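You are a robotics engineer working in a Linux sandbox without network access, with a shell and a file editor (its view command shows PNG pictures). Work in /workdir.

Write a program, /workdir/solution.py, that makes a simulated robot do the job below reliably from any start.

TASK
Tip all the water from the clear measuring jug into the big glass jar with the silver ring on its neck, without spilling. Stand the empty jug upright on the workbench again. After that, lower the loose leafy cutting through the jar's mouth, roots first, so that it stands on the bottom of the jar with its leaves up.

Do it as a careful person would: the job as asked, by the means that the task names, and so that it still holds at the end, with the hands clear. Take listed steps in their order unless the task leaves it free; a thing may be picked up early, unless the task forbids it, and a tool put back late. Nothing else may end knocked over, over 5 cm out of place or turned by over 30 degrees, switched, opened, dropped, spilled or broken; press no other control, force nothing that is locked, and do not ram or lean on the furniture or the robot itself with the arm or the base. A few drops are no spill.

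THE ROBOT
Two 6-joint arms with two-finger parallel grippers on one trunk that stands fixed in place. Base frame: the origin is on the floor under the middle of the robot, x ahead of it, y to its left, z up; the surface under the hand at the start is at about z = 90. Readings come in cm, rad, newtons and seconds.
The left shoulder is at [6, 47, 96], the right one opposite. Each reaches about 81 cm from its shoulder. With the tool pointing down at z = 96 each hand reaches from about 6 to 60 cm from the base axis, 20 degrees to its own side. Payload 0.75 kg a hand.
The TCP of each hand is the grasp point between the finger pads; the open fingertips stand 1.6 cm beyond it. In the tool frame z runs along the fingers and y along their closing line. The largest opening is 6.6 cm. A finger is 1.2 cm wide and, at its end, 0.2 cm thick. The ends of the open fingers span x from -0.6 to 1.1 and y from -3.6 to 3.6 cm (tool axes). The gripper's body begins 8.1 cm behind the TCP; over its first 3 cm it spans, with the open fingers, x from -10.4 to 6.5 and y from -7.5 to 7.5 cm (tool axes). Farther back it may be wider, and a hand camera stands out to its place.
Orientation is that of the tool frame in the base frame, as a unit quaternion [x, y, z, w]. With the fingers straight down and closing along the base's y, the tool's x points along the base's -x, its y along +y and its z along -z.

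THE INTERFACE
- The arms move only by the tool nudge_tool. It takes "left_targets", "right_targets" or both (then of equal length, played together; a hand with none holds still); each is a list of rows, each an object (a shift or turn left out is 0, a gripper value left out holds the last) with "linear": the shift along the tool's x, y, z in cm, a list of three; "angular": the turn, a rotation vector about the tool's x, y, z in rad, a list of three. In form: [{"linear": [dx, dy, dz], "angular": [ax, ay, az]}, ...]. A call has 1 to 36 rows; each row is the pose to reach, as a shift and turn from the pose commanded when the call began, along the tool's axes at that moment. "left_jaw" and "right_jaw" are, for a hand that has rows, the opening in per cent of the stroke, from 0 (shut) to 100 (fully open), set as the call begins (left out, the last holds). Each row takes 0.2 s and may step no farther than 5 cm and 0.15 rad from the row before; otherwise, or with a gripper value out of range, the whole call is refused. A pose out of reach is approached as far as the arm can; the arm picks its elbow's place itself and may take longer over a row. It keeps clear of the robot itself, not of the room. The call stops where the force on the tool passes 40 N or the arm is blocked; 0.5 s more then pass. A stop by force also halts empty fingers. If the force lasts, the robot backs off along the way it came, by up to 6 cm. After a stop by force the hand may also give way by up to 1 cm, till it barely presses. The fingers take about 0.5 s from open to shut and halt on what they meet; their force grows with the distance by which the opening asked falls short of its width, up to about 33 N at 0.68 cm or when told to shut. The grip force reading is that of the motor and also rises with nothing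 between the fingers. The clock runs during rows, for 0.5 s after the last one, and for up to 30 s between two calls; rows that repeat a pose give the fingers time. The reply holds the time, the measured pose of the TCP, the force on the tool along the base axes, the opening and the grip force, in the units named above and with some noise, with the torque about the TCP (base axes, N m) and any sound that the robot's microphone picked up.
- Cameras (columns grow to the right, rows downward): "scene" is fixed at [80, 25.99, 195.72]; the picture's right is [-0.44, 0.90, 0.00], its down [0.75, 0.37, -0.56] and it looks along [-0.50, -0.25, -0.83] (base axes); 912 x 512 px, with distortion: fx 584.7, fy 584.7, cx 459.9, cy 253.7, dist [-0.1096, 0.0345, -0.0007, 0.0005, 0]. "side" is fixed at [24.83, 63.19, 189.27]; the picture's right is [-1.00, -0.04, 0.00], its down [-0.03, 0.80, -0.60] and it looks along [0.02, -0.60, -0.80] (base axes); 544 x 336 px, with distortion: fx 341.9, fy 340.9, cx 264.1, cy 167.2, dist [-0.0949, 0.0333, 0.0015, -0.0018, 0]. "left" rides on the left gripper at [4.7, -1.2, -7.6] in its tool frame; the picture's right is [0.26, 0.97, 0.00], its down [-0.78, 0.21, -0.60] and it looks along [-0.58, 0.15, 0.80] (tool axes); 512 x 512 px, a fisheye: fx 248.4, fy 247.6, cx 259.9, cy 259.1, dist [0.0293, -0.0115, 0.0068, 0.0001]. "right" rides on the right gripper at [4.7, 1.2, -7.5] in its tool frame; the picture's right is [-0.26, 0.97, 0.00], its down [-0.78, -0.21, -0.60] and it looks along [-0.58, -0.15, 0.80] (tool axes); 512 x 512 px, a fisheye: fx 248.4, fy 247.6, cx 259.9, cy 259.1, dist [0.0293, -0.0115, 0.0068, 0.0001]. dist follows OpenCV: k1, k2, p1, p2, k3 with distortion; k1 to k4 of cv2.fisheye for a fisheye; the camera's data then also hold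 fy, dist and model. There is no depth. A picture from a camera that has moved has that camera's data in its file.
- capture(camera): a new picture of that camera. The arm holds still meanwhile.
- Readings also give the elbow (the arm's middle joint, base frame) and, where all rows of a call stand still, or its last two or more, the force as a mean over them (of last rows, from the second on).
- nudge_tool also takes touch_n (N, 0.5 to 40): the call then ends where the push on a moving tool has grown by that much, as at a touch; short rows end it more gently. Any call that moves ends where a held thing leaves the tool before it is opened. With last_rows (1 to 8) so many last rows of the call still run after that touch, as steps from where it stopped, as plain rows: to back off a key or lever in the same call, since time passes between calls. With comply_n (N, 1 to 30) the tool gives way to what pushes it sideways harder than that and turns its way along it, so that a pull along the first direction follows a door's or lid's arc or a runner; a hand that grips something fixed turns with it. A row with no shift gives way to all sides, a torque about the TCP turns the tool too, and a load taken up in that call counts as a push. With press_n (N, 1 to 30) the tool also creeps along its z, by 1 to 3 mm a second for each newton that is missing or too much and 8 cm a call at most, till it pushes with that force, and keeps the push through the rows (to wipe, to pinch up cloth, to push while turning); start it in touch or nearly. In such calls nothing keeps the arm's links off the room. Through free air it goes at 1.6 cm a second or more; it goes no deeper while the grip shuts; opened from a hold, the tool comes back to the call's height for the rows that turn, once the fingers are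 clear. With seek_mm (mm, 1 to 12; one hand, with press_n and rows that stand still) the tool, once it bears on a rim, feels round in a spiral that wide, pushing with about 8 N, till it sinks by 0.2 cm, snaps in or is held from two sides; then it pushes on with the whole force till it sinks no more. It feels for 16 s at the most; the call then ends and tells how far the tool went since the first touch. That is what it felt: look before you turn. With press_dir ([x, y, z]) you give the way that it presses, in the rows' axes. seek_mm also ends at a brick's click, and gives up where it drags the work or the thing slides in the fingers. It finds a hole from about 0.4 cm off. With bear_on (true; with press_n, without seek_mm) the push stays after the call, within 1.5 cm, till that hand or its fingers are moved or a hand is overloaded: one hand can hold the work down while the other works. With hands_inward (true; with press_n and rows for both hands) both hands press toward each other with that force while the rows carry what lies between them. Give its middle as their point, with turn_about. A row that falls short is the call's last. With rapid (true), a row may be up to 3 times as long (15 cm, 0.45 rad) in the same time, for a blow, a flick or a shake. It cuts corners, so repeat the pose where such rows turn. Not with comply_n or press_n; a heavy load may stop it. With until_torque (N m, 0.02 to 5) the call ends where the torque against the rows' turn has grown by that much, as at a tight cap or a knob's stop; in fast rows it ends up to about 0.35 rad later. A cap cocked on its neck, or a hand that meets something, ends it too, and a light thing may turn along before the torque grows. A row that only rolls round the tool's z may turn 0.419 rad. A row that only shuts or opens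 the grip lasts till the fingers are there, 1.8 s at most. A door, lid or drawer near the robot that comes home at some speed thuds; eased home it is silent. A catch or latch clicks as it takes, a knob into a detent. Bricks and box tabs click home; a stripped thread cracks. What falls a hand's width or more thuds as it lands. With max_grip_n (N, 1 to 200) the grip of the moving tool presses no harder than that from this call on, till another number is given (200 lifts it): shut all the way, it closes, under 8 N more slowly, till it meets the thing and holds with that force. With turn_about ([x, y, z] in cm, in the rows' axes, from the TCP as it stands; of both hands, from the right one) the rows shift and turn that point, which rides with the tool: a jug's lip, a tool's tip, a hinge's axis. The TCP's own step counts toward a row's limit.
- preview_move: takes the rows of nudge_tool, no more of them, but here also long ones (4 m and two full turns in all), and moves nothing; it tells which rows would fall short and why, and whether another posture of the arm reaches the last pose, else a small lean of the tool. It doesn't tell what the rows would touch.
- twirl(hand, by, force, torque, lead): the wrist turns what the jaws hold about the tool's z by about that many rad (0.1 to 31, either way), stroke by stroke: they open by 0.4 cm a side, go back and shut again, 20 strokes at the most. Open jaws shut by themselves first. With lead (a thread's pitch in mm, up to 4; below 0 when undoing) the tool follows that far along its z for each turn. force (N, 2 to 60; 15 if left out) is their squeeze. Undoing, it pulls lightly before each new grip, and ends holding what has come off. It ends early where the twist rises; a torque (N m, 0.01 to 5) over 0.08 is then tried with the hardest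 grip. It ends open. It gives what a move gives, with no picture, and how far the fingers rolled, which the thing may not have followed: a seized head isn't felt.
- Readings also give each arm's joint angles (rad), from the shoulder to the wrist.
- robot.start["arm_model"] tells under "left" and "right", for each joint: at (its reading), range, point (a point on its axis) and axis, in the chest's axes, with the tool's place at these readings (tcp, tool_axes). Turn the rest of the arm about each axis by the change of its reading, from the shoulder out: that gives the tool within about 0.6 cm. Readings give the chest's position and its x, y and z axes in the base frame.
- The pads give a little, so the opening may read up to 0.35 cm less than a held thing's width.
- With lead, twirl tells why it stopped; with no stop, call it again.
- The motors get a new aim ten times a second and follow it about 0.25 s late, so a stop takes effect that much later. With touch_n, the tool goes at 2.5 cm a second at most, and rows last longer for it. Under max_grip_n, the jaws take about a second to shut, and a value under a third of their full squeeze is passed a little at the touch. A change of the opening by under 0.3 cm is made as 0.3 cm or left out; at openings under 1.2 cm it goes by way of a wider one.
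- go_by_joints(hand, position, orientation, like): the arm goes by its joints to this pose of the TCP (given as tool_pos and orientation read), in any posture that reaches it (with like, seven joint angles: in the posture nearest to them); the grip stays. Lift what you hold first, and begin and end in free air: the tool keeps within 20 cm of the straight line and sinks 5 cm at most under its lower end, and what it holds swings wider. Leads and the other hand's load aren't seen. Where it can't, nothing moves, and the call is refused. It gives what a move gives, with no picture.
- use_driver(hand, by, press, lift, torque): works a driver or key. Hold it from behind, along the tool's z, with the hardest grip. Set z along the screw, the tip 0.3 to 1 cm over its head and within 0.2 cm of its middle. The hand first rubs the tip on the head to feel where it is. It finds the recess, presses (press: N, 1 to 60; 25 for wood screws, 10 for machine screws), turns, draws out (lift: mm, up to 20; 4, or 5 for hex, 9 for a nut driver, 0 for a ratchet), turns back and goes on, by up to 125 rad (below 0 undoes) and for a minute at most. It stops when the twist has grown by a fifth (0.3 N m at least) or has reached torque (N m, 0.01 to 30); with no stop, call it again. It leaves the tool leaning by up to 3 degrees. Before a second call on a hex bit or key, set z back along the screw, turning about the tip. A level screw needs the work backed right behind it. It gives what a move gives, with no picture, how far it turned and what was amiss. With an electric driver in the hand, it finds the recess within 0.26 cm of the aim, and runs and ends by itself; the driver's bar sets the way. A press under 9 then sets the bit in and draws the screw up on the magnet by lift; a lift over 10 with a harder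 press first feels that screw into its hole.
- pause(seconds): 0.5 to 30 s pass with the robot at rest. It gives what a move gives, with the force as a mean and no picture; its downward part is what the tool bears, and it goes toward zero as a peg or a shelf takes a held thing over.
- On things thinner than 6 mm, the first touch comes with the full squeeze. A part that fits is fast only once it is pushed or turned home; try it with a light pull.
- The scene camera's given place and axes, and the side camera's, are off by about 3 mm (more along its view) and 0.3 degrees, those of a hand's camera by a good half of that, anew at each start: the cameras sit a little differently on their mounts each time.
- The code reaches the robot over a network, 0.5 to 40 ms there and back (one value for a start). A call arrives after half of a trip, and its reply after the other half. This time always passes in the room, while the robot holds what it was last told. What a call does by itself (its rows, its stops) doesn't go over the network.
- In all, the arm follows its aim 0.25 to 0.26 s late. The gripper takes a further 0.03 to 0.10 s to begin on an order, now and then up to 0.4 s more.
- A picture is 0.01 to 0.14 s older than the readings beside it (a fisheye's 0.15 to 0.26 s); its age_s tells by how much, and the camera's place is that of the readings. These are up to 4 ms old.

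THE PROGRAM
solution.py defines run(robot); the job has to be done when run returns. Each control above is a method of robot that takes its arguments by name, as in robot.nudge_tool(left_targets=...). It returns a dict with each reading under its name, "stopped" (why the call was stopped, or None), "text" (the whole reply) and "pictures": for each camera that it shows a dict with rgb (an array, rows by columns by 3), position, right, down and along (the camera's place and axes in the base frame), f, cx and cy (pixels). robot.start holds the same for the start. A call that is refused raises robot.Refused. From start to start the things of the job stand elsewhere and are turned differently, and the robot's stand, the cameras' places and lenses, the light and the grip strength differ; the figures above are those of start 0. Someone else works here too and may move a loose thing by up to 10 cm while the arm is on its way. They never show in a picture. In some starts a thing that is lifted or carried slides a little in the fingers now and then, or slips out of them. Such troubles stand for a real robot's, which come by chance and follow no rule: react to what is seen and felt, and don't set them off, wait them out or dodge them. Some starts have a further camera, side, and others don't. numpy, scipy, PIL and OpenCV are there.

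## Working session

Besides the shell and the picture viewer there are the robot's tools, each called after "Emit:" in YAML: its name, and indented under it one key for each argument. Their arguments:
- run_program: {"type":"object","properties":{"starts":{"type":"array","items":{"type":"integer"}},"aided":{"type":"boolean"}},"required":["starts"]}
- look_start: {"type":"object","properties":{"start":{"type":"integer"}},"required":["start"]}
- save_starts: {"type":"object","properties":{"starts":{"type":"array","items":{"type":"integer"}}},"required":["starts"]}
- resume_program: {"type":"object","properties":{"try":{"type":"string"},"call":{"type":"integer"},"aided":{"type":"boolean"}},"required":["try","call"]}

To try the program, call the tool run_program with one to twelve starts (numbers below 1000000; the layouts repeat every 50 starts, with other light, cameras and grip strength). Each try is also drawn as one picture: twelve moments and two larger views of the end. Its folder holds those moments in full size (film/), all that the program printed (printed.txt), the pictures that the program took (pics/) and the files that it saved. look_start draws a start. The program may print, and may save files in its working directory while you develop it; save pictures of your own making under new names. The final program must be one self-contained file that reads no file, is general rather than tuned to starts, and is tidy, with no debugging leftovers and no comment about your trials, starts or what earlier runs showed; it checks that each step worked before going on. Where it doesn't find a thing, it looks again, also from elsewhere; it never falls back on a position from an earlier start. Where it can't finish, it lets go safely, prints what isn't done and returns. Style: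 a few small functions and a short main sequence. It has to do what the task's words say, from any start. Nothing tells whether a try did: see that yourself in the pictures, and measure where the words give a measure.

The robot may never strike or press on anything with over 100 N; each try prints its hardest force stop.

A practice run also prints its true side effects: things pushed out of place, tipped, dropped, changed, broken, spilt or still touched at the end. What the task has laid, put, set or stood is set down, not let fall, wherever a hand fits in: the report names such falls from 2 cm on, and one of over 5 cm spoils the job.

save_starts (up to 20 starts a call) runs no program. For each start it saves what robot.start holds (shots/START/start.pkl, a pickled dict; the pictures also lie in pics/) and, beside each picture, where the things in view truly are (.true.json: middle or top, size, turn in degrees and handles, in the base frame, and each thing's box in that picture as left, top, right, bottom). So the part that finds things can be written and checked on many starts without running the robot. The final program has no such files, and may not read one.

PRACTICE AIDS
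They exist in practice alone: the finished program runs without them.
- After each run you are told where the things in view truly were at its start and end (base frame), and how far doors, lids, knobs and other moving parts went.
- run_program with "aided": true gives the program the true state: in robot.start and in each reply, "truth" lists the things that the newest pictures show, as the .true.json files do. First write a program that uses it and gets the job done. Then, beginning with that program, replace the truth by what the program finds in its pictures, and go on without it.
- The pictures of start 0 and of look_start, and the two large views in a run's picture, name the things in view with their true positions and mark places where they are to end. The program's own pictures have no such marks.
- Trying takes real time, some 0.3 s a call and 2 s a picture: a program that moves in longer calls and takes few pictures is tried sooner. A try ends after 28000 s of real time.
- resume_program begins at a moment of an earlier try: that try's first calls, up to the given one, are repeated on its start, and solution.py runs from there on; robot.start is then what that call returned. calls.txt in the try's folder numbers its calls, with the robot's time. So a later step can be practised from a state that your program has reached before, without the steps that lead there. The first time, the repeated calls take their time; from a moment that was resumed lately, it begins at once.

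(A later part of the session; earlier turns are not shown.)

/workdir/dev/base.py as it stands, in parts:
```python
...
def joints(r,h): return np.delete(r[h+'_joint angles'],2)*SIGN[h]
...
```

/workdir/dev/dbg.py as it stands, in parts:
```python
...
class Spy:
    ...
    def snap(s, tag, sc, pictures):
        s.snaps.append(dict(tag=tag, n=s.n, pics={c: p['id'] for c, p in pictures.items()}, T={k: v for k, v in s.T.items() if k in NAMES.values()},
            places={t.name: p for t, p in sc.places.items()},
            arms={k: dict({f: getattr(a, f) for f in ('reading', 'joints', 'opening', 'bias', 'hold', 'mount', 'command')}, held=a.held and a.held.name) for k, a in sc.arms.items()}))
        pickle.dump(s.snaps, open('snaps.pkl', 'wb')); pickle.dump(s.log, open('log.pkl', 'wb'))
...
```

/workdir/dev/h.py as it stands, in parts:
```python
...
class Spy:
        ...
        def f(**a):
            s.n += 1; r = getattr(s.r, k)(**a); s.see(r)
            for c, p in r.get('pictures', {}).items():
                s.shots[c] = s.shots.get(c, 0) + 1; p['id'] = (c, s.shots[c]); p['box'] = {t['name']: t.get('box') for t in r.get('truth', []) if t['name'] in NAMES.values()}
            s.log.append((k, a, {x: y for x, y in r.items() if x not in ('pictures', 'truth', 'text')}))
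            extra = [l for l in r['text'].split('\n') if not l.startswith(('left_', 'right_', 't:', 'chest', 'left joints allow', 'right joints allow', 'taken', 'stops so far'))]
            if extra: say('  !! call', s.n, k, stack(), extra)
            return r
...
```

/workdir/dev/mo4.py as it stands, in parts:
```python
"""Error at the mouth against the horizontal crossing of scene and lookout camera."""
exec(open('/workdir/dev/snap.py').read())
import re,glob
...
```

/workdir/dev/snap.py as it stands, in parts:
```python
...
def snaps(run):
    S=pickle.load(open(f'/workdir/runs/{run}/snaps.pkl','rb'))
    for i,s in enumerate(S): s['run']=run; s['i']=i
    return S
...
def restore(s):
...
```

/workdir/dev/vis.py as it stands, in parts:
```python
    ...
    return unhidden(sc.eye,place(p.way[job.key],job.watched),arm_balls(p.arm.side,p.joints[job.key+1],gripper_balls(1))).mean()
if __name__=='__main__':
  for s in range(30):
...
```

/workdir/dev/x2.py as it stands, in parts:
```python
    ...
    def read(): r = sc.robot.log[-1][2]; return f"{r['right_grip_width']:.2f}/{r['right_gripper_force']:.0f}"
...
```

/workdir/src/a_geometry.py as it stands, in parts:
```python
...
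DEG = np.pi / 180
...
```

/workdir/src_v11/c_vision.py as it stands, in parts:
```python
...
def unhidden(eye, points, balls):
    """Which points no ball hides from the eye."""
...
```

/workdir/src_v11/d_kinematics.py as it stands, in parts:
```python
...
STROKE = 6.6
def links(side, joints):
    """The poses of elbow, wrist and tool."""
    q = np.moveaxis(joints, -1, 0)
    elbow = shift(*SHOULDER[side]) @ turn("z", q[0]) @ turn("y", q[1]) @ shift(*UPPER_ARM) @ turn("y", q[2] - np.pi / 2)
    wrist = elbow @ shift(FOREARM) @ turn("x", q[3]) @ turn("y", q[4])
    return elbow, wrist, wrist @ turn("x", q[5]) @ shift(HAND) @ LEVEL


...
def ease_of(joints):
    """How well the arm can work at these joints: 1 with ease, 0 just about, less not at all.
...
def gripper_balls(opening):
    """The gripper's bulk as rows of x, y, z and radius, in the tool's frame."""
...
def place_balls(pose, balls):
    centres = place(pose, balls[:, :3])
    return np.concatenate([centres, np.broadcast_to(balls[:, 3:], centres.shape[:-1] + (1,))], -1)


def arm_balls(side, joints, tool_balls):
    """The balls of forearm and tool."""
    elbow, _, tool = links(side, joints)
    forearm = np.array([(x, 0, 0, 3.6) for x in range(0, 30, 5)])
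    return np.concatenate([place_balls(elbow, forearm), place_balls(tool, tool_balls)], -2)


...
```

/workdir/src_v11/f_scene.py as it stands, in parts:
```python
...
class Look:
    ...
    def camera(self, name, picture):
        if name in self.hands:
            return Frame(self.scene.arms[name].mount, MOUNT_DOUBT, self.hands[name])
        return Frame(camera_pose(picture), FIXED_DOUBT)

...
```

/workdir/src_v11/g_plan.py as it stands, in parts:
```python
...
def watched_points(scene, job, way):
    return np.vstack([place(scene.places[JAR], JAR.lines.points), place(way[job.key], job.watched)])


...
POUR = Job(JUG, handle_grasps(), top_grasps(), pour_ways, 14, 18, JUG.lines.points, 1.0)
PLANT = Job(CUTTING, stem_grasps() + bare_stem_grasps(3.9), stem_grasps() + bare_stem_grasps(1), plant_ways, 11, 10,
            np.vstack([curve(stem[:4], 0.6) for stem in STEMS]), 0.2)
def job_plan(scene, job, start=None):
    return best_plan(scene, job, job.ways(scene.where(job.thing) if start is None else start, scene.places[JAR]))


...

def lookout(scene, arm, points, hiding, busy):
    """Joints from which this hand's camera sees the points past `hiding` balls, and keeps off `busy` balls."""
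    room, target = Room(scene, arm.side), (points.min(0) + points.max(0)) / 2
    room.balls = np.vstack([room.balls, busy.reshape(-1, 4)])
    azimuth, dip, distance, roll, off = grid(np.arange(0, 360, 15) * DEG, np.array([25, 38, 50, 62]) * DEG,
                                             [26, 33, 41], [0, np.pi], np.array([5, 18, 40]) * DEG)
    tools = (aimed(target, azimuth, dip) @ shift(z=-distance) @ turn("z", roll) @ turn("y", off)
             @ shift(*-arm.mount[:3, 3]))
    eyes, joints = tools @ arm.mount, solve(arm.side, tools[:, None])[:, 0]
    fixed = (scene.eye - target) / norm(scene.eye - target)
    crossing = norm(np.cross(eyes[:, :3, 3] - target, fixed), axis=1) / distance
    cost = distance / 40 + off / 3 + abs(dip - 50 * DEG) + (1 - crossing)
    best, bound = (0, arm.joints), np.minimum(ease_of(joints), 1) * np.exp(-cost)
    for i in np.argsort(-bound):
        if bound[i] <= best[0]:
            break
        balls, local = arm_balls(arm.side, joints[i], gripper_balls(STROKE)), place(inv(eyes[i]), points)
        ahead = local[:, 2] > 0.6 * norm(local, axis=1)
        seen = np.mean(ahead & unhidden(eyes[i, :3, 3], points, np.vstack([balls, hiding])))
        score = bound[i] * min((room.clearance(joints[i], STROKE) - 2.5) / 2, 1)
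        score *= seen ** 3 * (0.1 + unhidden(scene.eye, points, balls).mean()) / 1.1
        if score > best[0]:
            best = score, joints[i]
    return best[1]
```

Emit:
run_program:
  starts: [49,99]
  aided: true

```text
start 49: the program ran to its end; ended at 183 s after 118 calls; force stops 0; side effects: none; picture: runs/046_start49/film.png
truly, at the start (base frame, cm): measuring jug middle [32.2, 22.3, 97.2], turned 154.0 degrees; big mason jar middle [35.0, 4.6, 98.7], turned 85.0 degrees; workbench top top [58.5, -18.0, 90.0], turned -90.0 degrees; pothos cutting middle [28.9, -14.8, 103.9], turned -1.0 degrees; mason jar top [35.0, 4.6, 90.4], turned 85.0 degrees; bottle opener middle [35.5, 60.4, 90.6], turned -146.0 degrees; pliers middle [51.4, -44.1, 90.8], turned -90.0 degrees; case clip middle [47.8, 62.1, 91.3], turned to -0.0 degrees (shut 0.0, open 90.0); kitchen scale tare button middle [53.9, 31.5, 91.9], slid to -0.0 (shut 0.0, open 0.2); sponge middle [58.0, -53.5, 91.6]; 9 mm heat-shrink tube middle [56.2, 57.9, 90.6], turned -90.0 degrees; 9 mm heat-shrink tube middle [56.1, 58.9, 90.6], turned -90.0 degrees; second drone motor middle [51.7, -26.2, 91.9], turned to -0.0 degrees (shut 0.0, open 360.0); 9 mm heat-shrink tube middle [56.1, 59.9, 90.6], turned -90.0 degrees; 9 mm heat-shrink tube middle [56.2, 60.9, 90.6], turned -90.0 degrees; 9 mm heat-shrink tube middle [56.2, 61.9, 90.6], turned -90.0 degrees
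truly, at the end (base frame, cm): measuring jug middle [32.2, 22.3, 97.2], turned 154.0 degrees; big mason jar middle [35.0, 4.6, 98.7], turned 85.0 degrees; workbench top top [58.5, -18.0, 90.0], turned -90.0 degrees; pothos cutting middle [32.8, 8.4, 104.3], turned -80.0 degrees; mason jar top [35.0, 4.6, 90.4], turned 85.0 degrees; jar ring middle [35.0, 4.6, 106.6], turned 85.0 degrees; bottle opener middle [35.5, 60.4, 90.6], turned -146.0 degrees; pliers middle [51.4, -44.1, 90.8], turned -90.0 degrees; second drone motor middle [51.7, -26.2, 91.9], turned to -0.0 degrees (shut 0.0, open 360.0)
truly, parts that move: case clip turns from 0 (shut) to 90 (open) degrees: -0 at the start, -0 to -0 on the way, -0 at the end; kitchen scale tare button slides from 0 (shut) to 2 (open) mm: -0 at the start, -0 to -0 on the way, -0 at the end; second drone motor turns from 0 (shut) to 360 (open) degrees: -0 at the start, -0 to -0 on the way, -0 at the end; key ring turns from -5 (shut) to 150 (open) degrees: -0.5 at the start, -0.5 to -0.5 on the way, -0.5 at the end; second drone motor turns from 0 (shut) to 360 (open) degrees: -0 at the start, -0 to -0 on the way, -0 at the end; second drone motor turns from 0 (shut) to 360 (open) degrees: -0 at the start, -0 to -0 on the way, -0 at the end; second drone motor turns from 0 (shut) to 360 (open) degrees: -0 at the start, -0 to -0 on the way, -0 at the end; second drone motor turns from 0 (shut) to 360 (open) degrees: -0 at the start, -0 to -0 on the way, -0 at the end

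start 99: the program ran to its end; ended at 402 s after 344 calls; force stops 0; side effects: none; picture: runs/046_start99/film.png
truly, at the start (base frame, cm): measuring jug middle [32.2, 22.3, 97.2], turned 154.0 degrees; big mason jar middle [35.0, 4.6, 98.7], turned 85.0 degrees; workbench top top [58.5, -18.0, 90.0], turned -90.0 degrees; pothos cutting middle [28.9, -14.8, 103.9], turned -1.0 degrees; mason jar top [35.0, 4.6, 90.4], turned 85.0 degrees; bottle opener middle [35.5, 60.4, 90.6], turned -146.0 degrees; pliers middle [51.4, -44.1, 90.8], turned -90.0 degrees; case clip middle [47.8, 62.1, 91.3], turned to -0.0 degrees (shut 0.0, open 90.0); kitchen scale tare button middle [53.9, 31.5, 91.9], slid to -0.0 (shut 0.0, open 0.2); sponge middle [58.0, -53.5, 91.6]; 9 mm heat-shrink tube middle [56.2, 57.9, 90.6], turned -90.0 degrees; 9 mm heat-shrink tube middle [56.1, 58.9, 90.6], turned -90.0 degrees; second drone motor middle [51.7, -26.2, 91.9], turned to -0.0 degrees (shut 0.0, open 360.0); 9 mm heat-shrink tube middle [56.1, 59.9, 90.6], turned -90.0 degrees; 9 mm heat-shrink tube middle [56.2, 60.9, 90.6], turned -90.0 degrees; 9 mm heat-shrink tube middle [56.2, 61.9, 90.6], turned -90.0 degrees
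truly, at the end (base frame, cm): measuring jug middle [32.2, 22.3, 97.2], turned 154.0 degrees; big mason jar middle [35.0, 4.6, 98.7], turned 85.0 degrees; workbench top top [58.5, -18.0, 90.0], turned -90.0 degrees; pothos cutting middle [33.0, 8.6, 104.3], turned -86.0 degrees; mason jar top [35.0, 4.6, 90.4], turned 85.0 degrees; jar ring middle [35.0, 4.6, 106.6], turned 85.0 degrees; bottle opener middle [35.5, 60.4, 90.6], turned -146.0 degrees; pliers middle [51.4, -44.1, 90.8], turned -90.0 degrees; second drone motor middle [51.7, -26.2, 91.9], turned to -0.0 degrees (shut 0.0, open 360.0)
truly, parts that move: case clip turns from 0 (shut) to 90 (open) degrees: -0 at the start, -0 to -0 on the way, -0 at the end; kitchen scale tare button slides from 0 (shut) to 2 (open) mm: -0 at the start, -0 to -0 on the way, -0 at the end; second drone motor turns from 0 (shut) to 360 (open) degrees: -0 at the start, -0 to -0 on the way, -0 at the end; key ring turns from -5 (shut) to 150 (open) degrees: -0.5 at the start, -0.5 to -0.5 on the way, -0.5 at the end; second drone motor turns from 0 (shut) to 360 (open) degrees: -0 at the start, -0 to -0 on the way, -0 at the end; second drone motor turns from 0 (shut) to 360 (open) degrees: -0 at the start, -0 to -0 on the way, -0 at the end; second drone motor turns from 0 (shut) to 360 (open) degrees: -0 at the start, -0 to -0 on the way, -0 at the end; second drone motor turns from 0 (shut) to 360 (open) degrees: -0 at the start, -0 to -0 on the way, -0 at the end
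```

```bash
cd /workdir && for s in 49 99; do grep -v survey runs/046_start$s/log.txt | cut -c1-250 | head -50; done
```

```text
  plan cutting 0.26 ('right', array([ 0.49, -1.41, 21.21]), 12, -81)
2 n18 t72 plant>fetch>grip jar/s:1.00*1.0 jar/l:1.00*1.0 jar/r:0.43*0.8 cut/s:0.81*0.6 cut/l:0.93*1.0 cut/r:1.00*0.7 ev 3.7 | err [-0.85  0.28 -0.04  0.18] jar [-1.03  0.43] b [ 0.2 -0.4  0.1 -0.3  1.8 -2. ] [-0.2  0.4  0.2 -1.3 -1.7 -2.2]
3 n25 t79 plant>fetch>grip jar/s:1.00*1.0 jar/l:1.00*1.0 jar/r:0.63*0.8 cut/s:0.70*0.4 cut/l:0.92*1.0 cut/r:1.00*0.6 ev 3.0 | err [-0.84  0.32  0.13 -0.76] jar [-1.08  0.6 ] b [ 0.2 -0.5  0.1  0.1  1.8 -2.3] [-0.3  0.5  0.1 -2.  -3.7 -3.1]
4 n30 t82 plant>fetch>grip jar/s:1.00*1.0 jar/l:1.00*1.0 jar/r:0.65*0.8 cut/s:0.64*0.4 cut/l:0.91*1.0 cut/r:1.00*0.6 ev 2.9 | err [-0.92  0.32  0.09 -0.82] jar [-1.16  0.65] b [ 0.3 -0.5  0.2  0.1  1.8 -2.3] [-0.2  0.6  0.1 -2.4 -4.4 -3.1]
5 n36 t87 plant>fetch>grip jar/s:1.00*1.0 jar/l:1.00*1.0 jar/r:0.86*0.8 cut/s:0.63*0.3 cut/l:0.92*1.0 cut/r:1.00*0.6 ev 2.7 | err [-0.91  0.38  0.03 -0.34] jar [-1.16  0.61] b [ 0.3 -0.5  0.2  0.1  1.8 -2.2] [-0.2  0.6  0.1 -2.6 -5.1 -3.3]
6 n43 t94 plant>fetch jar/s:1.00*1.0 jar/l:0.98*1.0 jar/r:0.42*0.8 cut/s:0.68*0.3 cut/l:0.90*1.0 cut/r:1.00*0.5 ev 2.6 | tilt 10 true [ -4.52 -19.33   5.25] err [ 0.34  0.02 -0.09] was [ 3.03  0.97 -0.22] rot [ 0. -0. -1.] w 0.0 b [-0.1  0.6  0.1 -1.
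  plan cutting 0.41 ('right', array([ 0.06, -1.08, 21.37]), 14, -80)
7 n49 t103 plant>fetch jar/s:1.00*1.0 jar/l:1.00*1.0 jar/r:0.34*0.8 cut/s:0.66*0.3 cut/l:0.98*1.0 cut/r:1.00*0.5 ev 2.8 | tilt 9 true [ -4.11 -19.52   5.6 ] err [-0.21 -0.02 -0.31] was [-0.25  0.53 -0.1 ] rot [-0.  1.  0.] w 0.0 b [ 0.1  0.6  0.1 -1.
8 n54 t110 plant>fetch jar/s:1.00*1.0 jar/l:1.00*1.0 cut/s:0.91*0.5 cut/l:0.95*1.0 cut/r:1.00*0.5 ev 2.9 | tilt 2 true [-3.27 -9.38 20.59] err [ 0.19 -0.08 -0.3 ] was [0.9  0.84 0.08] rot [ 1.  0. -1.] w 0.0 b [ 0.5  0.6 -0.1 -1.7 -1.6 -0.2]
9 n59 t117 plant>fetch jar/s:0.81*1.0 jar/l:0.98*1.0 cut/s:0.86*0.9 cut/l:0.98*0.9 cut/r:1.00*0.5 ev 3.5 | tilt 2 true [-0.45 -0.27 20.06] err [-0.04 -0.1  -0.11] was [ 0.05  0.44 -0.26] rot [ 0.  1. -1.] w 0.0 b [ 0.4  0.5 -0.1 -1.6 -0.2 -0.7]
10 n63 t119 plant jar/s:0.88*1.0 jar/l:0.97*1.0 cut/s:0.88*0.9 cut/l:0.97*0.9 cut/r:1.00*0.5 ev 3.5 | tilt 2 true [-0.46 -0.27 20.06] err [-0.04 -0.05 -0.07] was [-0.01 -0.06 -0.04] rot [ 0.  1. -1.] w 0.0 b [ 0.4  0.5 -0.2 -1.6 -0.1 -0.6]
11 n70 t126 plant jar/s:0.83*1.0 jar/l:0.94*1.0 cut/s:0.88*0.9 cut/l:0.94*0.9 cut/r:1.00*0.5 ev 3.4 | tilt 1 true [-0.04  0.62 18.35] err [ 0.23 -0.32  0.03] was [ 0.28 -0.44  0.09] rot [ 1. -0. -0.] w 0.0 b [ 0.4  0.5 -0.2 -1.6  0.1 -0.2]
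12 n77 t131 plant jar/s:0.87*1.0 jar/l:0.93*1.0 cut/s:0.89*0.9 cut/l:0.92*0.9 cut/r:1.00*0.5 ev 3.3 | tilt 1 true [ 0.36  0.59 18.08] err [-0.14 -0.33 -0.  ] was [-0.18 -0.41  0.  ] rot [-0. -0. -1.] w 0.0 b [ 0.4  0.5 -0.2 -1.6  0.1 -0.1]
13 n83 t136 plant jar/s:0.96*1.0 jar/l:0.97*1.0 cut/s:0.87*0.9 cut/l:0.95*0.8 cut/r:1.00*0.5 ev 3.3 | tilt 2 true [-0.43  0.01 16.36] err [ 0.44 -0.08  0.03] was [ 0.39 -0.11  0.06] rot [2. 0. 1.] w 0.0 b [ 0.4  0.4 -0.2 -1.5  0.2  0. ]
14 n88 t140 plant jar/s:0.96*1.0 jar/l:0.97*1.0 cut/s:0.85*0.9 cut/l:0.98*0.8 cut/r:1.00*0.5 ev 3.2 | tilt 2 true [-0.36  0.45 13.14] err [ 0.25 -0.38  0.13] was [ 0.33 -0.55  0.19] rot [ 1. -1.  0.] w 0.0 b [ 0.5  0.4 -0.2 -1.5  0.5  0.5]
15 n93 t144 plant jar/s:0.97*1.0 jar/l:0.91*1.0 jar/r:0.94*0.4 cut/s:0.74*0.9 cut/l:0.84*0.7 cut/r:1.00*0.5 ev 2.8 | tilt 2 true [-0.11  0.34  6.26] err [ 0.21 -0.46  0.15] was [ 0.27 -0.34  0.13] rot [-0. -1.  1.] w 0.0 b [ 0.5  0.3 -0.2 -1.2  0.8  
  release cutting est z 0.30 true -0.09999999999999432 tilt 3 Fz [6.2, -6.4, -2.8, -2.2, 6.0, 4.8, 4.0, 5.4, 5.9, 0.2, -0.7]
  !! moved 105 pothos cutting [32.4, 8.8, 104.2] -80.0 -> [32.8, 8.4, 104.3] -80.0 tilt 0
16 n116 t171 plant jar/s:0.93*1.0 jar/l:1.00*1.0 jar/r:0.77*0.8 cut/s:0.82*1.0 cut/l:0.58*0.7 cut/r:0.77*0.7 ev 3.1 | err [-0.66 -0.75 -0.32 -0.7 ] jar [-0.86  0.55] b [-0.2 -0.3 -0.4  1.1 -0.5 -1.1] [ 0.4  0.4 -0.1 -1.2  1.  -1.4]
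end 118 t 183.1 real 184 [([32.2, 22.3, 97.2], 154.0, 0), ([35.0, 4.6, 98.7], 85.0, 0), ([32.8, 8.4, 104.3], -80.0, 0)]
  plan cutting 0.24 ('right', array([ 0.49, -1.41, 21.21]), 12, -81)
2 n18 t72 plant>fetch>grip jar/s:1.00*1.0 jar/l:1.00*1.0 jar/r:0.62*0.8 cut/s:0.89*0.7 cut/l:0.94*1.0 cut/r:1.00*0.7 ev 4.0 | err [-0.19  0.11  0.1  -0.7 ] jar [-0.35  0.29] b [ 0.5  0.1  0.2  0.   1.4 -2.2] [-0.  -0.1 -0.2 -1.9 -4.5 -2.9]
3 n24 t77 plant>fetch>grip jar/s:1.00*1.0 jar/l:1.00*1.0 jar/r:0.57*0.8 cut/s:0.72*0.5 cut/l:0.94*1.0 cut/r:1.00*0.7 ev 3.2 | err [-0.22  0.23  0.05 -0.51] jar [-0.4   0.41] b [ 0.5  0.1  0.2 -0.1  1.5 -2.1] [-0.  -0.1 -0.2 -2.2 -5.1 -2.9]
4 n29 t80 plant>fetch>grip jar/s:1.00*1.0 jar/l:0.98*1.0 jar/r:0.67*0.8 cut/s:0.57*0.5 cut/l:0.95*1.0 cut/r:1.00*0.7 ev 3.0 | err [-0.18  0.25  0.02 -0.66] jar [-0.37  0.43] b [ 0.5  0.1  0.2 -0.2  1.5 -2. ] [-0.1 -0.1 -0.3 -2.2 -5.4 -3. ]
5 n35 t85 plant>fetch>grip jar/s:1.00*1.0 jar/l:1.00*1.0 jar/r:0.59*0.8 cut/s:0.61*0.3 cut/l:0.93*1.0 cut/r:0.99*0.6 ev 2.7 | err [-0.12  0.19  0.   -0.77] jar [-0.34  0.43] b [ 0.5  0.1  0.2 -0.2  1.5 -2.1] [-0.1 -0.1 -0.3 -2.2 -5.5 -2.9]
6 n42 t92 plant>fetch jar/s:1.00*1.0 jar/l:0.96*1.0 jar/r:0.37*0.8 cut/s:0.60*0.2 cut/l:0.92*1.0 cut/r:1.00*0.5 ev 2.6 | tilt 9 true [ -4.48 -18.69   5.6 ] err [ 0.36 -0.11 -0.19] was [ 2.88  0.55 -0.16] rot [ 0. -0. -2.] w 0.13 b [-0.  -0.3 -0.3 -0.
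  plan cutting 0.31 ('right', array([ 0.23, -1.1 , 21.27]), 17, -83)
7 n49 t104 plant>fetch jar/s:1.00*1.0 jar/l:1.00*1.0 jar/r:0.74*0.8 cut/s:0.61*0.2 cut/l:0.97*1.0 cut/r:1.00*0.5 ev 2.7 | tilt 8 true [ -4.13 -18.9    5.95] err [ 0.15 -0.03 -0.35] was [ 0.01  0.49 -0.21] rot [-0.  0. -1.] w 0.13 b [ 0.2 -0.3 -0.3 -0
8 n54 t110 plant>fetch jar/s:1.00*1.0 jar/l:1.00*1.0 cut/s:0.93*0.8 cut/l:0.90*1.0 cut/r:1.00*0.5 ev 3.7 | tilt 2 true [-2.76 -8.27 20.53] err [-0.1  -0.09 -0.23] was [ 0.47  0.31 -0.05] rot [-0. -0. -0.] w 0.13 b [ 0.2 -0.   0.  -1.1 -0.7 -1.3]
9 n59 t118 plant>fetch jar/s:0.91*1.0 jar/l:0.96*1.0 cut/s:0.97*0.9 cut/l:1.00*0.9 cut/r:1.00*0.5 ev 4.0 | tilt 1 true [-0.04  0.39 19.78] err [-0.11  0.04 -0.13] was [-0.27  0.27  0.06] rot [-0.  0. -0.] w 0.13 b [ 0.2 -0.1  0.2 -0.7  0.3 -1.8]
10 n63 t120 plant jar/s:0.91*1.0 jar/l:0.93*1.0 cut/s:0.97*0.9 cut/l:0.99*0.9 cut/r:1.00*0.5 ev 4.0 | tilt 1 true [-0.03  0.39 19.88] err [-0.1  -0.02 -0.18] was [-0.12 -0.01 -0.18] rot [-0.  0. -0.] w 0.13 b [ 0.2 -0.1  0.2 -0.7  0.4 -1.7]
11 n70 t127 plant jar/s:0.87*1.0 jar/l:0.96*1.0 cut/s:0.97*0.9 cut/l:0.99*0.9 cut/r:1.00*0.5 ev 4.0 | tilt 0 true [ 0.31  0.02 19.5 ] err [-0.08 -0.09 -0.16] was [-0.04 -0.1  -0.16] rot [-0.  0. -0.] w 0.13 b [ 0.2 -0.1  0.3 -0.6  0.6 -1.6]
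12 n77 t133 plant jar/s:0.94*1.0 jar/l:0.93*1.0 cut/s:0.98*0.9 cut/l:0.99*0.9 cut/r:1.00*0.5 ev 4.0 | tilt 0 true [ 0.11  0.12 18.3 ] err [-0.01 -0.22 -0.09] was [-0.08 -0.14 -0.07] rot [ 0. -0. -0.] w 0.13 b [ 0.3 -0.1  0.3 -0.5  0.8 -1.7]
13 n83 t138 plant jar/s:0.97*1.0 jar/l:0.96*1.0 cut/s:0.97*0.9 cut/l:0.99*0.9 cut/r:1.00*0.5 ev 4.0 | tilt 2 true [ 0.01  0.61 17.36] err [-0.02 -0.31 -0.18] was [ 0.12 -0.41 -0.18] rot [-0. -1. -0.] w 0.13 b [ 0.3 -0.2  0.3 -0.5  0.9 -1.6]
14 n88 t144 plant jar/s:0.96*1.0 jar/l:0.96*1.0 cut/s:0.97*0.9 cut/l:0.99*0.9 cut/r:1.00*0.5 ev 4.0 | tilt 2 true [ 0.12  0.06 21.61] err [-0.13 -0.25 -0.19] was [-0.32 -0.07 -0.17] rot [-0. -0. -0.] w 0.13 b [ 0.3 -0.1  0.3 -0.5  1.  -2. ]
15 n95 t151 plant jar/s:0.88*1.0 jar/l:0.95*1.0 cut/s:0.97*0.9 cut/l:1.00*0.9 cut/r:1.00*0.5 ev 3.9 | tilt 1 true [ 0.22  0.27 18.65] err [ 0.01 -0.22 -0.21] was [-0.06 -0.16 -0.24] rot [0. 0. 0.] w 0.13 b [ 0.2 -0.2  0.3 -0.4  1.  -2.1]
16 n102 t156 plant jar/s:0.92*1.0 jar/l:0.97*1.0 cut/s:0.97*0.9 cut/l:0.99*0.9 cut/r:1.00*0.5 ev 4.0 | tilt 1 true [-0.25  0.51 18.22] err [-0.03 -0.23 -0.15] was [ 0.07 -0.36 -0.08] rot [ 0. -0. -0.] w 0.13 b [ 0.3 -0.1  0.3 -0.5  1.1 -1.7]
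17 n108 t161 plant jar/s:0.96*1.0 jar/l:0.96*1.0 cut/s:0.96*0.9 cut/l:0.99*0.9 cut/r:1.00*0.5 ev 4.0 | tilt 2 true [ 0.14  0.37 17.36] err [ 0.01 -0.17 -0.19] was [ 0.17 -0.52 -0.22] rot [-0. -0.  0.] w 0.13 b [ 0.2 -0.1  0.3 -0.5  1.1 -1.5]
18 n113 t167 plant jar/s:0.95*1.0 jar/l:0.97*1.0 cut/s:0.94*0.9 cut/l:1.00*0.9 cut/r:1.00*0.5 ev 3.9 | tilt 2 true [ 0.44 -0.14 21.35] err [-0.09 -0.41 -0.17] was [-0.39 -0.03 -0.16] rot [-0. -0.  0.] w 0.13 b [ 0.3 -0.2  0.4 -0.4  1.3 -1.9]
19 n120 t174 plant jar/s:0.87*1.0 jar/l:0.93*1.0 cut/s:0.96*0.9 cut/l:0.98*0.9 cut/r:1.00*0.5 ev 4.0 | tilt 1 true [-0.31  0.27 18.83] err [ 0.07 -0.16 -0.19] was [-0.   -0.22 -0.2 ] rot [0. 0. 1.] w 0.13 b [ 0.2 -0.2  0.3 -0.4  1.2 -1.8]
20 n127 t180 plant jar/s:0.93*1.0 jar/l:0.97*1.0 cut/s:0.97*0.9 cut/l:0.99*0.9 cut/r:1.00*0.5 ev 4.0 | tilt 1 true [-0.46  0.23 18.22] err [ 0.12 -0.27 -0.11] was [ 0.2  -0.38 -0.08] rot [ 1. -0. -0.] w 0.13 b [ 0.3 -0.1  0.3 -0.4  1.3 -1.6]
21 n133 t185 plant jar/s:0.98*1.0 jar/l:0.97*1.0 cut/s:0.96*0.9 cut/l:0.99*0.9 cut/r:1.00*0.5 ev 4.0 | tilt 1 true [-0.28  0.02 17.42] err [-0.01 -0.14 -0.11] was [ 0.18 -0.22 -0.15] rot [0. 0. 0.] w 0.13 b [ 0.2 -0.1  0.3 -0.4  1.3 -1.4]
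22 n138 t191 plant jar/s:0.96*1.0 jar/l:0.98*1.0 cut/s:0.96*0.9 cut/l:0.98*0.9 cut/r:1.00*0.5 ev 3.9 | tilt 2 true [-0.08 -0.27 21.5 ] err [-0.14 -0.41 -0.18] was [-0.24 -0.21 -0.14] rot [-0. -1.  0.] w 0.13 b [ 0.2 -0.1  0.4 -0.5  1.4 -1.9]
23 n145 t198 plant jar/s:0.82*1.0 jar/l:0.88*1.0 cut/s:0.96*0.9 cut/l:0.99*0.9 cut/r:1.00*0.5 ev 4.0 | tilt 1 true [ 0.59  0.44 18.17] err [-0.03 -0.17 -0.2 ] was [-0.1  -0.11 -0.22] rot [-0. -0.  0.] w 0.13 b [ 0.2 -0.1  0.4 -0.4  1.3 -2. ]
24 n152 t204 plant jar/s:0.93*1.0 jar/l:0.95*1.0 cut/s:0.96*0.9 cut/l:0.99*0.9 cut/r:1.00*0.5 ev 4.0 | tilt 1 true [ 0.56  0.21 18.37] err [-0.18 -0.1  -0.23] was [-0.16 -0.13 -0.2 ] rot [-1.  0.  0.] w 0.13 b [ 0.2 -0.1  0.4 -0.5  1.4 -1.9]
25 n158 t209 plant jar/s:0.96*1.0 jar/l:0.95*1.0 cut/s:0.97*0.9 cut/l:0.99*0.9 cut/r:1.00*0.5 ev 4.0 | tilt 2 true [ 0.29  0.46 17.27] err [-0.05 -0.29 -0.08] was [ 0.11 -0.48 -0.11] rot [-0. -1.  0.] w 0.13 b [ 0.2 -0.1  0.4 -0.6  1.3 -1.5]
26 n163 t215 plant jar/s:0.95*1.0 jar/l:0.96*1.0 cut/s:0.96*0.9 cut/l:0.99*0.9 cut/r:1.00*0.5 ev 3.9 | tilt 2 true [ 0.19 -0.06 21.39] err [-0.02 -0.27 -0.14] was [-0.1  -0.14 -0.14] rot [-0. -0.  1.] w 0.13 b [ 0.2 -0.1  0.4 -0.6  1.3 -1.8]
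27 n170 t222 plant jar/s:0.92*1.0 jar/l:0.97*1.0 cut/s:0.97*0.9 cut/l:1.00*0.9 cut/r:0.98*0.5 ev 4.0 | tilt 1 true [-0.24  0.85 17.86] err [ 0.02 -0.19 -0.18] was [-0.13 -0.21 -0.15] rot [-0. -0.  0.] w 0.13 b [ 0.2 -0.1  0.4 -0.5  1.2 -2. ]
28 n177 t228 plant jar/s:0.95*1.0 jar/l:0.93*1.0 cut/s:0.98*0.9 cut/l:0.99*0.9 cut/r:1.00*0.5 ev 4.0 | tilt 1 true [ 0.11  0.61 18.15] err [-0.05 -0.37 -0.14] was [ 0.03 -0.39 -0.13] rot [-0. -1.  0.] w 0.13 b [ 0.2 -0.1  0.4 -0.6  1.3 -1.8]
29 n183 t233 plant jar/s:0.97*1.0 jar/l:0.97*1.0 cut/s:0.96*0.9 cut/l:0.99*0.9 cut/r:1.00*0.5 ev 4.0 | tilt 2 true [-0.07  0.56 17.38] err [-0.02 -0.33 -0.14] was [ 0.16 -0.46 -0.1 ] rot [-0. -1. -0.] w 0.13 b [ 0.2 -0.   0.4 -0.6  1.4 -1.7]
30 n188 t239 plant jar/s:0.94*1.0 jar/l:0.97*1.0 cut/s:0.93*0.9 cut/l:0.99*0.9 cut/r:1.00*0.5 ev 3.9 | tilt 2 true [-0.2   0.16 21.42] err [-0.02 -0.34 -0.16] was [-0.19 -0.16 -0.17] rot [-0. -1.  1.] w 0.13 b [ 0.2 -0.1  0.4 -0.5  1.4 -1.9]
31 n195 t245 plant jar/s:0.92*1.0 jar/l:0.90*1.0 cut/s:0.97*0.9 cut/l:0.98*0.9 cut/r:1.00*0.5 ev 4.0 | tilt 1 true [ 0.39  0.14 18.27] err [-0.02 -0.34 -0.16] was [-0.11 -0.27 -0.18] rot [-0. -0. -0.] w 0.13 b [ 0.2 -0.1  0.4 -0.4  1.4 -2.1]
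32 n202 t251 plant jar/s:0.94*1.0 jar/l:0.96*1.0 cut/s:0.97*0.9 cut/l:0.99*0.9 cut/r:1.00*0.5 ev 4.0 | tilt 1 true [-0.04  0.26 18.32] err [ 0.09 -0.35 -0.18] was [ 0.15 -0.42 -0.12] rot [ 0. -1.  1.] w 0.13 b [ 0.2 -0.1  0.4 -0.4  1.5 -1.8]
33 n208 t256 plant jar/s:0.97*1.0 jar/l:0.97*1.0 cut/s:0.96*0.9 cut/l:0.99*0.9 cut/r:1.00*0.5 ev 4.0 | tilt 2 true [-0.03  0.13 17.36] err [ 0.03 -0.25 -0.24] was [ 0.2  -0.55 -0.25] rot [-0. -0.  1.] w 0.13 b [ 0.2 -0.1  0.4 -0.4  1.4 -1.7]
34 n213 t262 plant jar/s:0.95*1.0 jar/l:0.99*1.0 cut/s:0.92*0.9 cut/l:0.99*0.9 cut/r:1.00*0.5 ev 3.9 | tilt 2 true [ 0.06 -0.42 21.7 ] err [ 0.03 -0.33 -0.18] was [-0.14 -0.09 -0.14] rot [-0. -0.  1.] w 0.13 b [ 0.3 -0.1  0.4 -0.5  1.6 -1.8]
35 n220 t268 plant jar/s:0.78*1.0 jar/l:0.92*1.0 cut/s:0.96*0.9 cut/l:0.98*0.9 cut/r:1.00*0.5 ev 4.0 | tilt 0 true [ 0.26  0.94 18.6 ] err [ 0.03 -0.48 -0.15] was [-0.06 -0.49 -0.18] rot [-0. -1.  0.] w 0.13 b [ 0.2 -0.1  0.4 -0.5  1.5 -1.9]
36 n227 t275 plant jar/s:0.91*1.0 jar/l:0.94*1.0 cut/s:0.97*0.9 cut/l:0.97*0.9 cut/r:1.00*0.5 ev 3.9 | tilt 1 true [ 0.4   0.57 18.43] err [-0.25 -0.24 -0.24] was [-0.25 -0.23 -0.27] rot [-1. -0.  0.] w 0.13 b [ 0.2 -0.1  0.4 -0.5  1.4 -1.9]
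37 n233 t280 plant jar/s:0.89*1.0 jar/l:0.95*1.0 cut/s:0.96*0.9 cut/l:1.00*0.9 cut/r:1.00*0.5 ev 4.0 | tilt 2 true [ 0.2   0.72 17.46] err [-0.   -0.34 -0.15] was [ 0.01 -0.44 -0.14] rot [-0. -1.  0.] w 0.13 b [ 0.2 -0.1  0.4 -0.4  1.4 -1.8]
38 n238 t286 plant jar/s:0.93*1.0 jar/l:0.96*1.0 cut/s:0.92*0.9 cut/l:0.98*0.9 cut/r:1.00*0.5 ev 3.8 | tilt 2 true [ 0.18  0.31 21.68] err [ 0.01 -0.3  -0.2 ] was [-0.01 -0.2  -0.16] rot [-0. -0.  0.] w 0.13 b [ 0.3 -0.1  0.4 -0.5  1.6 -1.9]
39 n245 t294 plant jar/s:0.88*1.0 jar/l:0.96*1.0 cut/s:0.96*0.9 cut/l:0.99*0.9 cut/r:1.00*0.5 ev 4.0 | tilt 1 true [-0.56  0.34 19.42] err [ 0.02 -0.37 -0.16] was [ 0.01 -0.49 -0.16] rot [ 0. -1.  1.] w 0.13 b [ 0.2 -0.1  0.4 -0.6  1.4 -1.8]
40 n252 t299 plant jar/s:0.96*1.0 jar/l:0.97*1.0 cut/s:0.96*0.9 cut/l:0.98*0.9 cut/r:1.00*0.5 ev 4.0 | tilt 0 true [-0.34  0.04 18.5 ] err [-0.1  -0.19 -0.23] was [-0.11 -0.23 -0.22] rot [ 0. -0.  0.] w 0.13 b [ 0.2 -0.1  0.4 -0.6  1.4 -1.7]
41 n258 t304 plant jar/s:0.97*1.0 jar/l:0.99*1.0 cut/s:0.96*0.9 cut/l:0.99*0.9 cut/r:1.00*0.5 ev 4.0 | tilt 2 true [-0.51  0.17 17.45] err [ 0.02 -0.21 -0.13] was [ 0.37 -0.26 -0.14] rot [-0. -1.  0.] w 0.13 b [ 0.2 -0.1  0.4 -0.6  1.5 -1.4]
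42 n263 t311 plant jar/s:0.97*1.0 jar/l:0.98*1.0 cut/s:0.94*0.9 cut/l:0.99*0.9 cut/r:1.00*0.5 ev 3.9 | tilt 2 true [-0.28 -0.38 21.52] err [ 0.   -0.41 -0.24] was [-0.34 -0.18 -0.21] rot [-0. -0.  1.] w 0.13 b [ 0.3 -0.1  0.4 -0.5  1.6 -1.9]
43 n270 t318 plant jar/s:0.92*1.0 jar/l:0.92*1.0 cut/s:0.96*0.9 cut/l:0.99*0.9 cut/r:1.00*0.5 ev 3.9 | tilt 1 true [ 0.19  0.06 18.08] err [ 0.01 -0.27 -0.21] was [ 0.   -0.35 -0.15] rot [-0. -0.  1.] w 0.13 b [ 0.3 -0.1  0.4 -0.5  1.6 -1.9]
44 n277 t324 plant jar/s:0.94*1.0 jar/l:0.95*1.0 cut/s:0.97*0.9 cut/l:0.99*0.9 cut/r:1.00*0.5 ev 3.9 | tilt 1 true [-0.37 -0.49 18.44] err [ 0.16 -0.03 -0.3 ] was [ 0.12 -0.03 -0.31] rot [1. 1. 0.] w 0.13 b [ 0.3 -0.1  0.4 -0.5  1.6 -1.9]
45 n283 t329 plant jar/s:0.97*1.0 jar/l:0.97*1.0 cut/s:0.96*0.9 cut/l:0.98*0.9 cut/r:1.00*0.5 ev 3.9 | tilt 2 true [-0.21  0.09 17.36] err [-0.02 -0.15 -0.1 ] was [ 0.24 -0.39 -0.16] rot [-0. -0.  1.] w 0.13 b [ 0.2 -0.1  0.4 -0.5  1.5 -1.6]
46 n288 t335 plant jar/s:0.93*1.0 jar/l:0.99*1.0 cut/s:0.96*0.9 cut/l:0.99*0.9 cut/r:1.00*0.5 ev 3.9 | tilt 2 true [-0.03 -0.51 21.63] err [ 0.02 -0.38 -0.17] was [-0.21 -0.04 -0.12] rot [-0. -0.  0.] w 0.13 b [ 0.2 -0.1  0.4 -0.5  1.7 -2.1]
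47 n295 t342 plant jar/s:0.91*1.0 jar/l:0.90*1.0 cut/s:0.96*0.9 cut/l:0.93*0.9 cut/r:1.00*0.5 ev 3.8 | tilt 1 true [ 0.34  0.06 18.17] err [ 0.05 -0.29 -0.27] was [-0.09 -0.32 -0.31] rot [-0. -0.  1.] w 0.13 b [ 0.2 -0.1  0.4 -0.5  1.5 -2.3]
48 n302 t348 plant jar/s:0.95*1.0 jar/l:0.92*1.0 cut/s:0.96*0.9 cut/l:0.99*0.9 cut/r:1.00*0.5 ev 4.0 | tilt 1 true [ 0.19 -0.54 18.28] err [ 0.01 -0.04 -0.26] was [ 0.01  0.01 -0.23] rot [0. 1. 0.] w 0.13 b [ 0.2 -0.1  0.4 -0.4  1.6 -2.3]
49 n308 t352 plant jar/s:0.99*1.0 jar/l:0.92*1.0 cut/s:0.97*0.9 cut/l:0.98*0.9 cut/r:1.00*0.5 ev 3.9 | tilt 1 true [ 0.15  0.   16.52] err [ 0.02 -0.3  -0.23] was [ 0.12 -0.47 -0.18] rot [ 0. -0.  1.] w 0.13 b [ 0.2 -0.1  0.4 -0.5  1.6 -1.9]
```

```bash
cd /workdir && cat > dev/lk.py <<'E'
"""Lookout choice for several crossing rules."""
exec(open('/workdir/dev/snap.py').read())
import glob,inspect
from multiprocessing import Pool
src=open('/workdir/src/g_plan.py').read(); src=src[src.index('def lookout'):]
old='crossing = norm(np.cross(eyes[:, :3, 3] - target, fixed), axis=1) / distance'
V={'old':old,
   'hor':'crossing = abs(np.sin(azimuth - np.arctan2(fixed[1], fixed[0])))',
   'hor2':'crossing = 2 * np.minimum(abs(np.sin(azimuth - np.arctan2(fixed[1], fixed[0]))), 0.7)'}
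F={}
for k,v in V.items():
    exec(src.replace(old,v).replace('def lookout','def lk_'+k)); F[k]=globals()['lk_'+k]
def one(a):
    run,job=a; job=dict(pour=POUR,plant=PLANT)[job]
    S=[s for s in snaps(run) if any(x['held']==job.thing.name for x in s['arms'].values()) and s['tag'].endswith('fetch')]
    if not S: return
    sc,P=restore(S[0]); sc.tried=[]; plan=job_plan(sc,job)
    if not plan.score: return
    other,points=sc.other(plan.arm),watched_points(sc,job,plan.way)
    working=arm_balls(plan.arm.side,plan.joints[1:],gripper_balls(1)); busy=np.concatenate([working,place_balls(plan.way,job.thing.balls)],1)
    out=[]; tg=(points.min(0)+points.max(0))/2; f=(sc.eye-tg)[:2]; f/=norm(f)
    for k,fn in F.items():
        q=fn(sc,other,points,working[job.key],busy); eye=(links(other.side,q)[2]@other.mount)[:3,3]; d=eye-tg; h=d[:2]/norm(d[:2])
        balls=arm_balls(other.side,q,gripper_balls(STROKE))
        out.append([abs(h[0]*f[1]-h[1]*f[0]),norm(d),np.arcsin(d[2]/norm(d))/DEG,unhidden(eye,points,np.vstack([balls,working[job.key]])).mean(),unhidden(sc.eye,points,balls).mean(),min(ease_of(q),1)])
    return run,np.array(out)
runs=[f[5:-10] for f in sorted(glob.glob('runs/0[34]*/snaps.pkl')) if int(f[5:8]) in (38,39,40,44,46)]
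if __name__=='__main__':
  for job in 'plant','pour':
    with Pool(4) as p: R=[r for r in p.map(one,[(r,job) for r in runs]) if r]
    A=np.array([r[1] for r in R]); print(job,len(A),'cross dist dip seen scene ease')
    for i,k in enumerate(V): print(k,A[:,i].mean(0).round(2),'cross<.35:',(A[:,i,0]<.35).sum(),'min',A[:,i].min(0).round(2))
    for r,a in R:
        if a[0,0]<.35 and job=='plant': print(r,*a.round(2))
E
nproc; time python dev/lk.py
```

```text
2
plant 35 cross dist dip seen scene ease
old [ 0.73 28.11 36.74  1.    1.    0.99] cross<.35: 5 min [ 0.06 26.   25.    1.    1.    0.83]
hor [ 0.83 28.97 37.46  1.    1.    0.99] cross<.35: 0 min [ 0.49 26.   25.    1.    1.    0.87]
hor2 [ 0.83 29.17 37.06  1.    1.    0.98] cross<.35: 0 min [ 0.63 26.   25.    1.    1.    0.87]
038_start32 [ 0.06 33.   38.    1.    1.    1.  ] [ 0.75 41.   38.    1.    1.    1.  ] [ 0.75 41.   38.    1.    1.    1.  ]
039_start119 [ 0.28 33.   38.    1.    1.    0.83] [ 0.88 41.   25.    1.    1.    1.  ] [ 0.73 41.   38.    1.    1.    0.9 ]
039_start121 [ 0.21 41.   38.    1.    1.    1.  ] [ 0.54 41.   38.    1.    1.    1.  ] [ 0.67 41.   25.    1.    1.    1.  ]
040_start125 [ 0.24 26.   50.    1.    1.    1.  ] [ 0.86 26.   38.    1.    1.    1.  ] [ 0.86 26.   38.    1.    1.    1.  ]
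040_start128 [ 0.21 41.   38.    1.    1.    0.97] [ 0.54 41.   38.    1.    1.    1.  ] [ 0.74 41.   25.    1.    1.    0.99]
pour 33 cross dist dip seen scene ease
old [ 0.48 29.39 41.09  0.99  1.    0.98] cross<.35: 13 min [ 0.   26.   25.    0.95  0.95  0.81]
hor [ 0.7  31.   38.06  0.99  1.    0.99] cross<.35: 3 min [ 0.22 26.   25.    0.86  0.95  0.74]
hor2 [ 0.71 31.64 38.42  0.98  1.    0.98] cross<.35: 1 min [ 0.22 26.   25.    0.84  1.    0.81]
real	0m7.190s
user	0m11.550s
sys	0m0.661s
```

```bash
cd /workdir && cat > dev/mo5.py <<'E'
"""Lip error against the horizontal crossing of scene and lookout camera."""
exec(open('/workdir/dev/snap.py').read())
import re,glob
R=[]
for f in sorted(glob.glob('runs/0[2-9]*/log.txt')):
    if int(f[5:8])<26: continue
    run=f[5:-8]; E=[];I=[]
    for l in open(f):
        m=re.search(r'^(\d+) .* pour jar.*tilt (\d+) true \[(.*?)\] err \[(.*?)\]',l)
        if m and 30<int(m[2])<60: E.append([float(x) for x in m[4].split()]); I.append(int(m[1]))
    if not E: continue
    try: s=snaps(run)[I[0]]
    except Exception: continue
    eye=np.array(json.load(open(f'runs/{run}/pics/000_scene.json'))['position']); jar=s['places']['jar'][:3,3]+[0,0,24]
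    free=[a for a in s['arms'].values() if not a['held']][0]; cam=(free['reading']@free['mount'])[:3,3]
    a,b=(eye-jar)[:2],(cam-jar)[:2]; a,b=a/norm(a),b/norm(b); E=np.array(E)
    R.append((abs(a[0]*b[1]-a[1]*b[0]),np.mean(norm(E[:,:2],axis=1)),abs(E[:,2]).mean(),norm(cam-jar),norm(E[:,:2],axis=1).max()))
A=np.array(R)
for lo,hi in (0,.2),(.2,.4),(.4,.6),(.6,.8),(.8,1.1):
    m=(A[:,0]>=lo)&(A[:,0]<hi); print(lo,hi,m.sum(),'xy, z, dist',A[m,1:4].mean(0).round(2),'max',A[m,4].max(initial=0).round(2))
for lo,hi in (0,30),(30,38),(38,60):
    m=(A[:,3]>=lo)&(A[:,3]<hi); print('dist',lo,hi,m.sum(),A[m,1:4].mean(0).round(2),'max',A[m,4].max(initial=0).round(2))
E
python dev/mo5.py
```

```text
0 0.2 12 xy, z, dist [ 0.3  0.2 28.4] max 0.85
0.2 0.4 9 xy, z, dist [ 0.26  0.15 30.28] max 0.61
0.4 0.6 5 xy, z, dist [ 0.3   0.21 28.8 ] max 1.57
0.6 0.8 15 xy, z, dist [ 0.35  0.24 30.53] max 2.04
0.8 1.1 10 xy, z, dist [ 0.33  0.31 32.98] max 0.7
dist 0 30 30 [ 0.29  0.19 27.43] max 0.87
dist 30 38 17 [ 0.32  0.25 33.05] max 1.57
dist 38 60 4 [ 0.47  0.41 40.03] max 2.04
```

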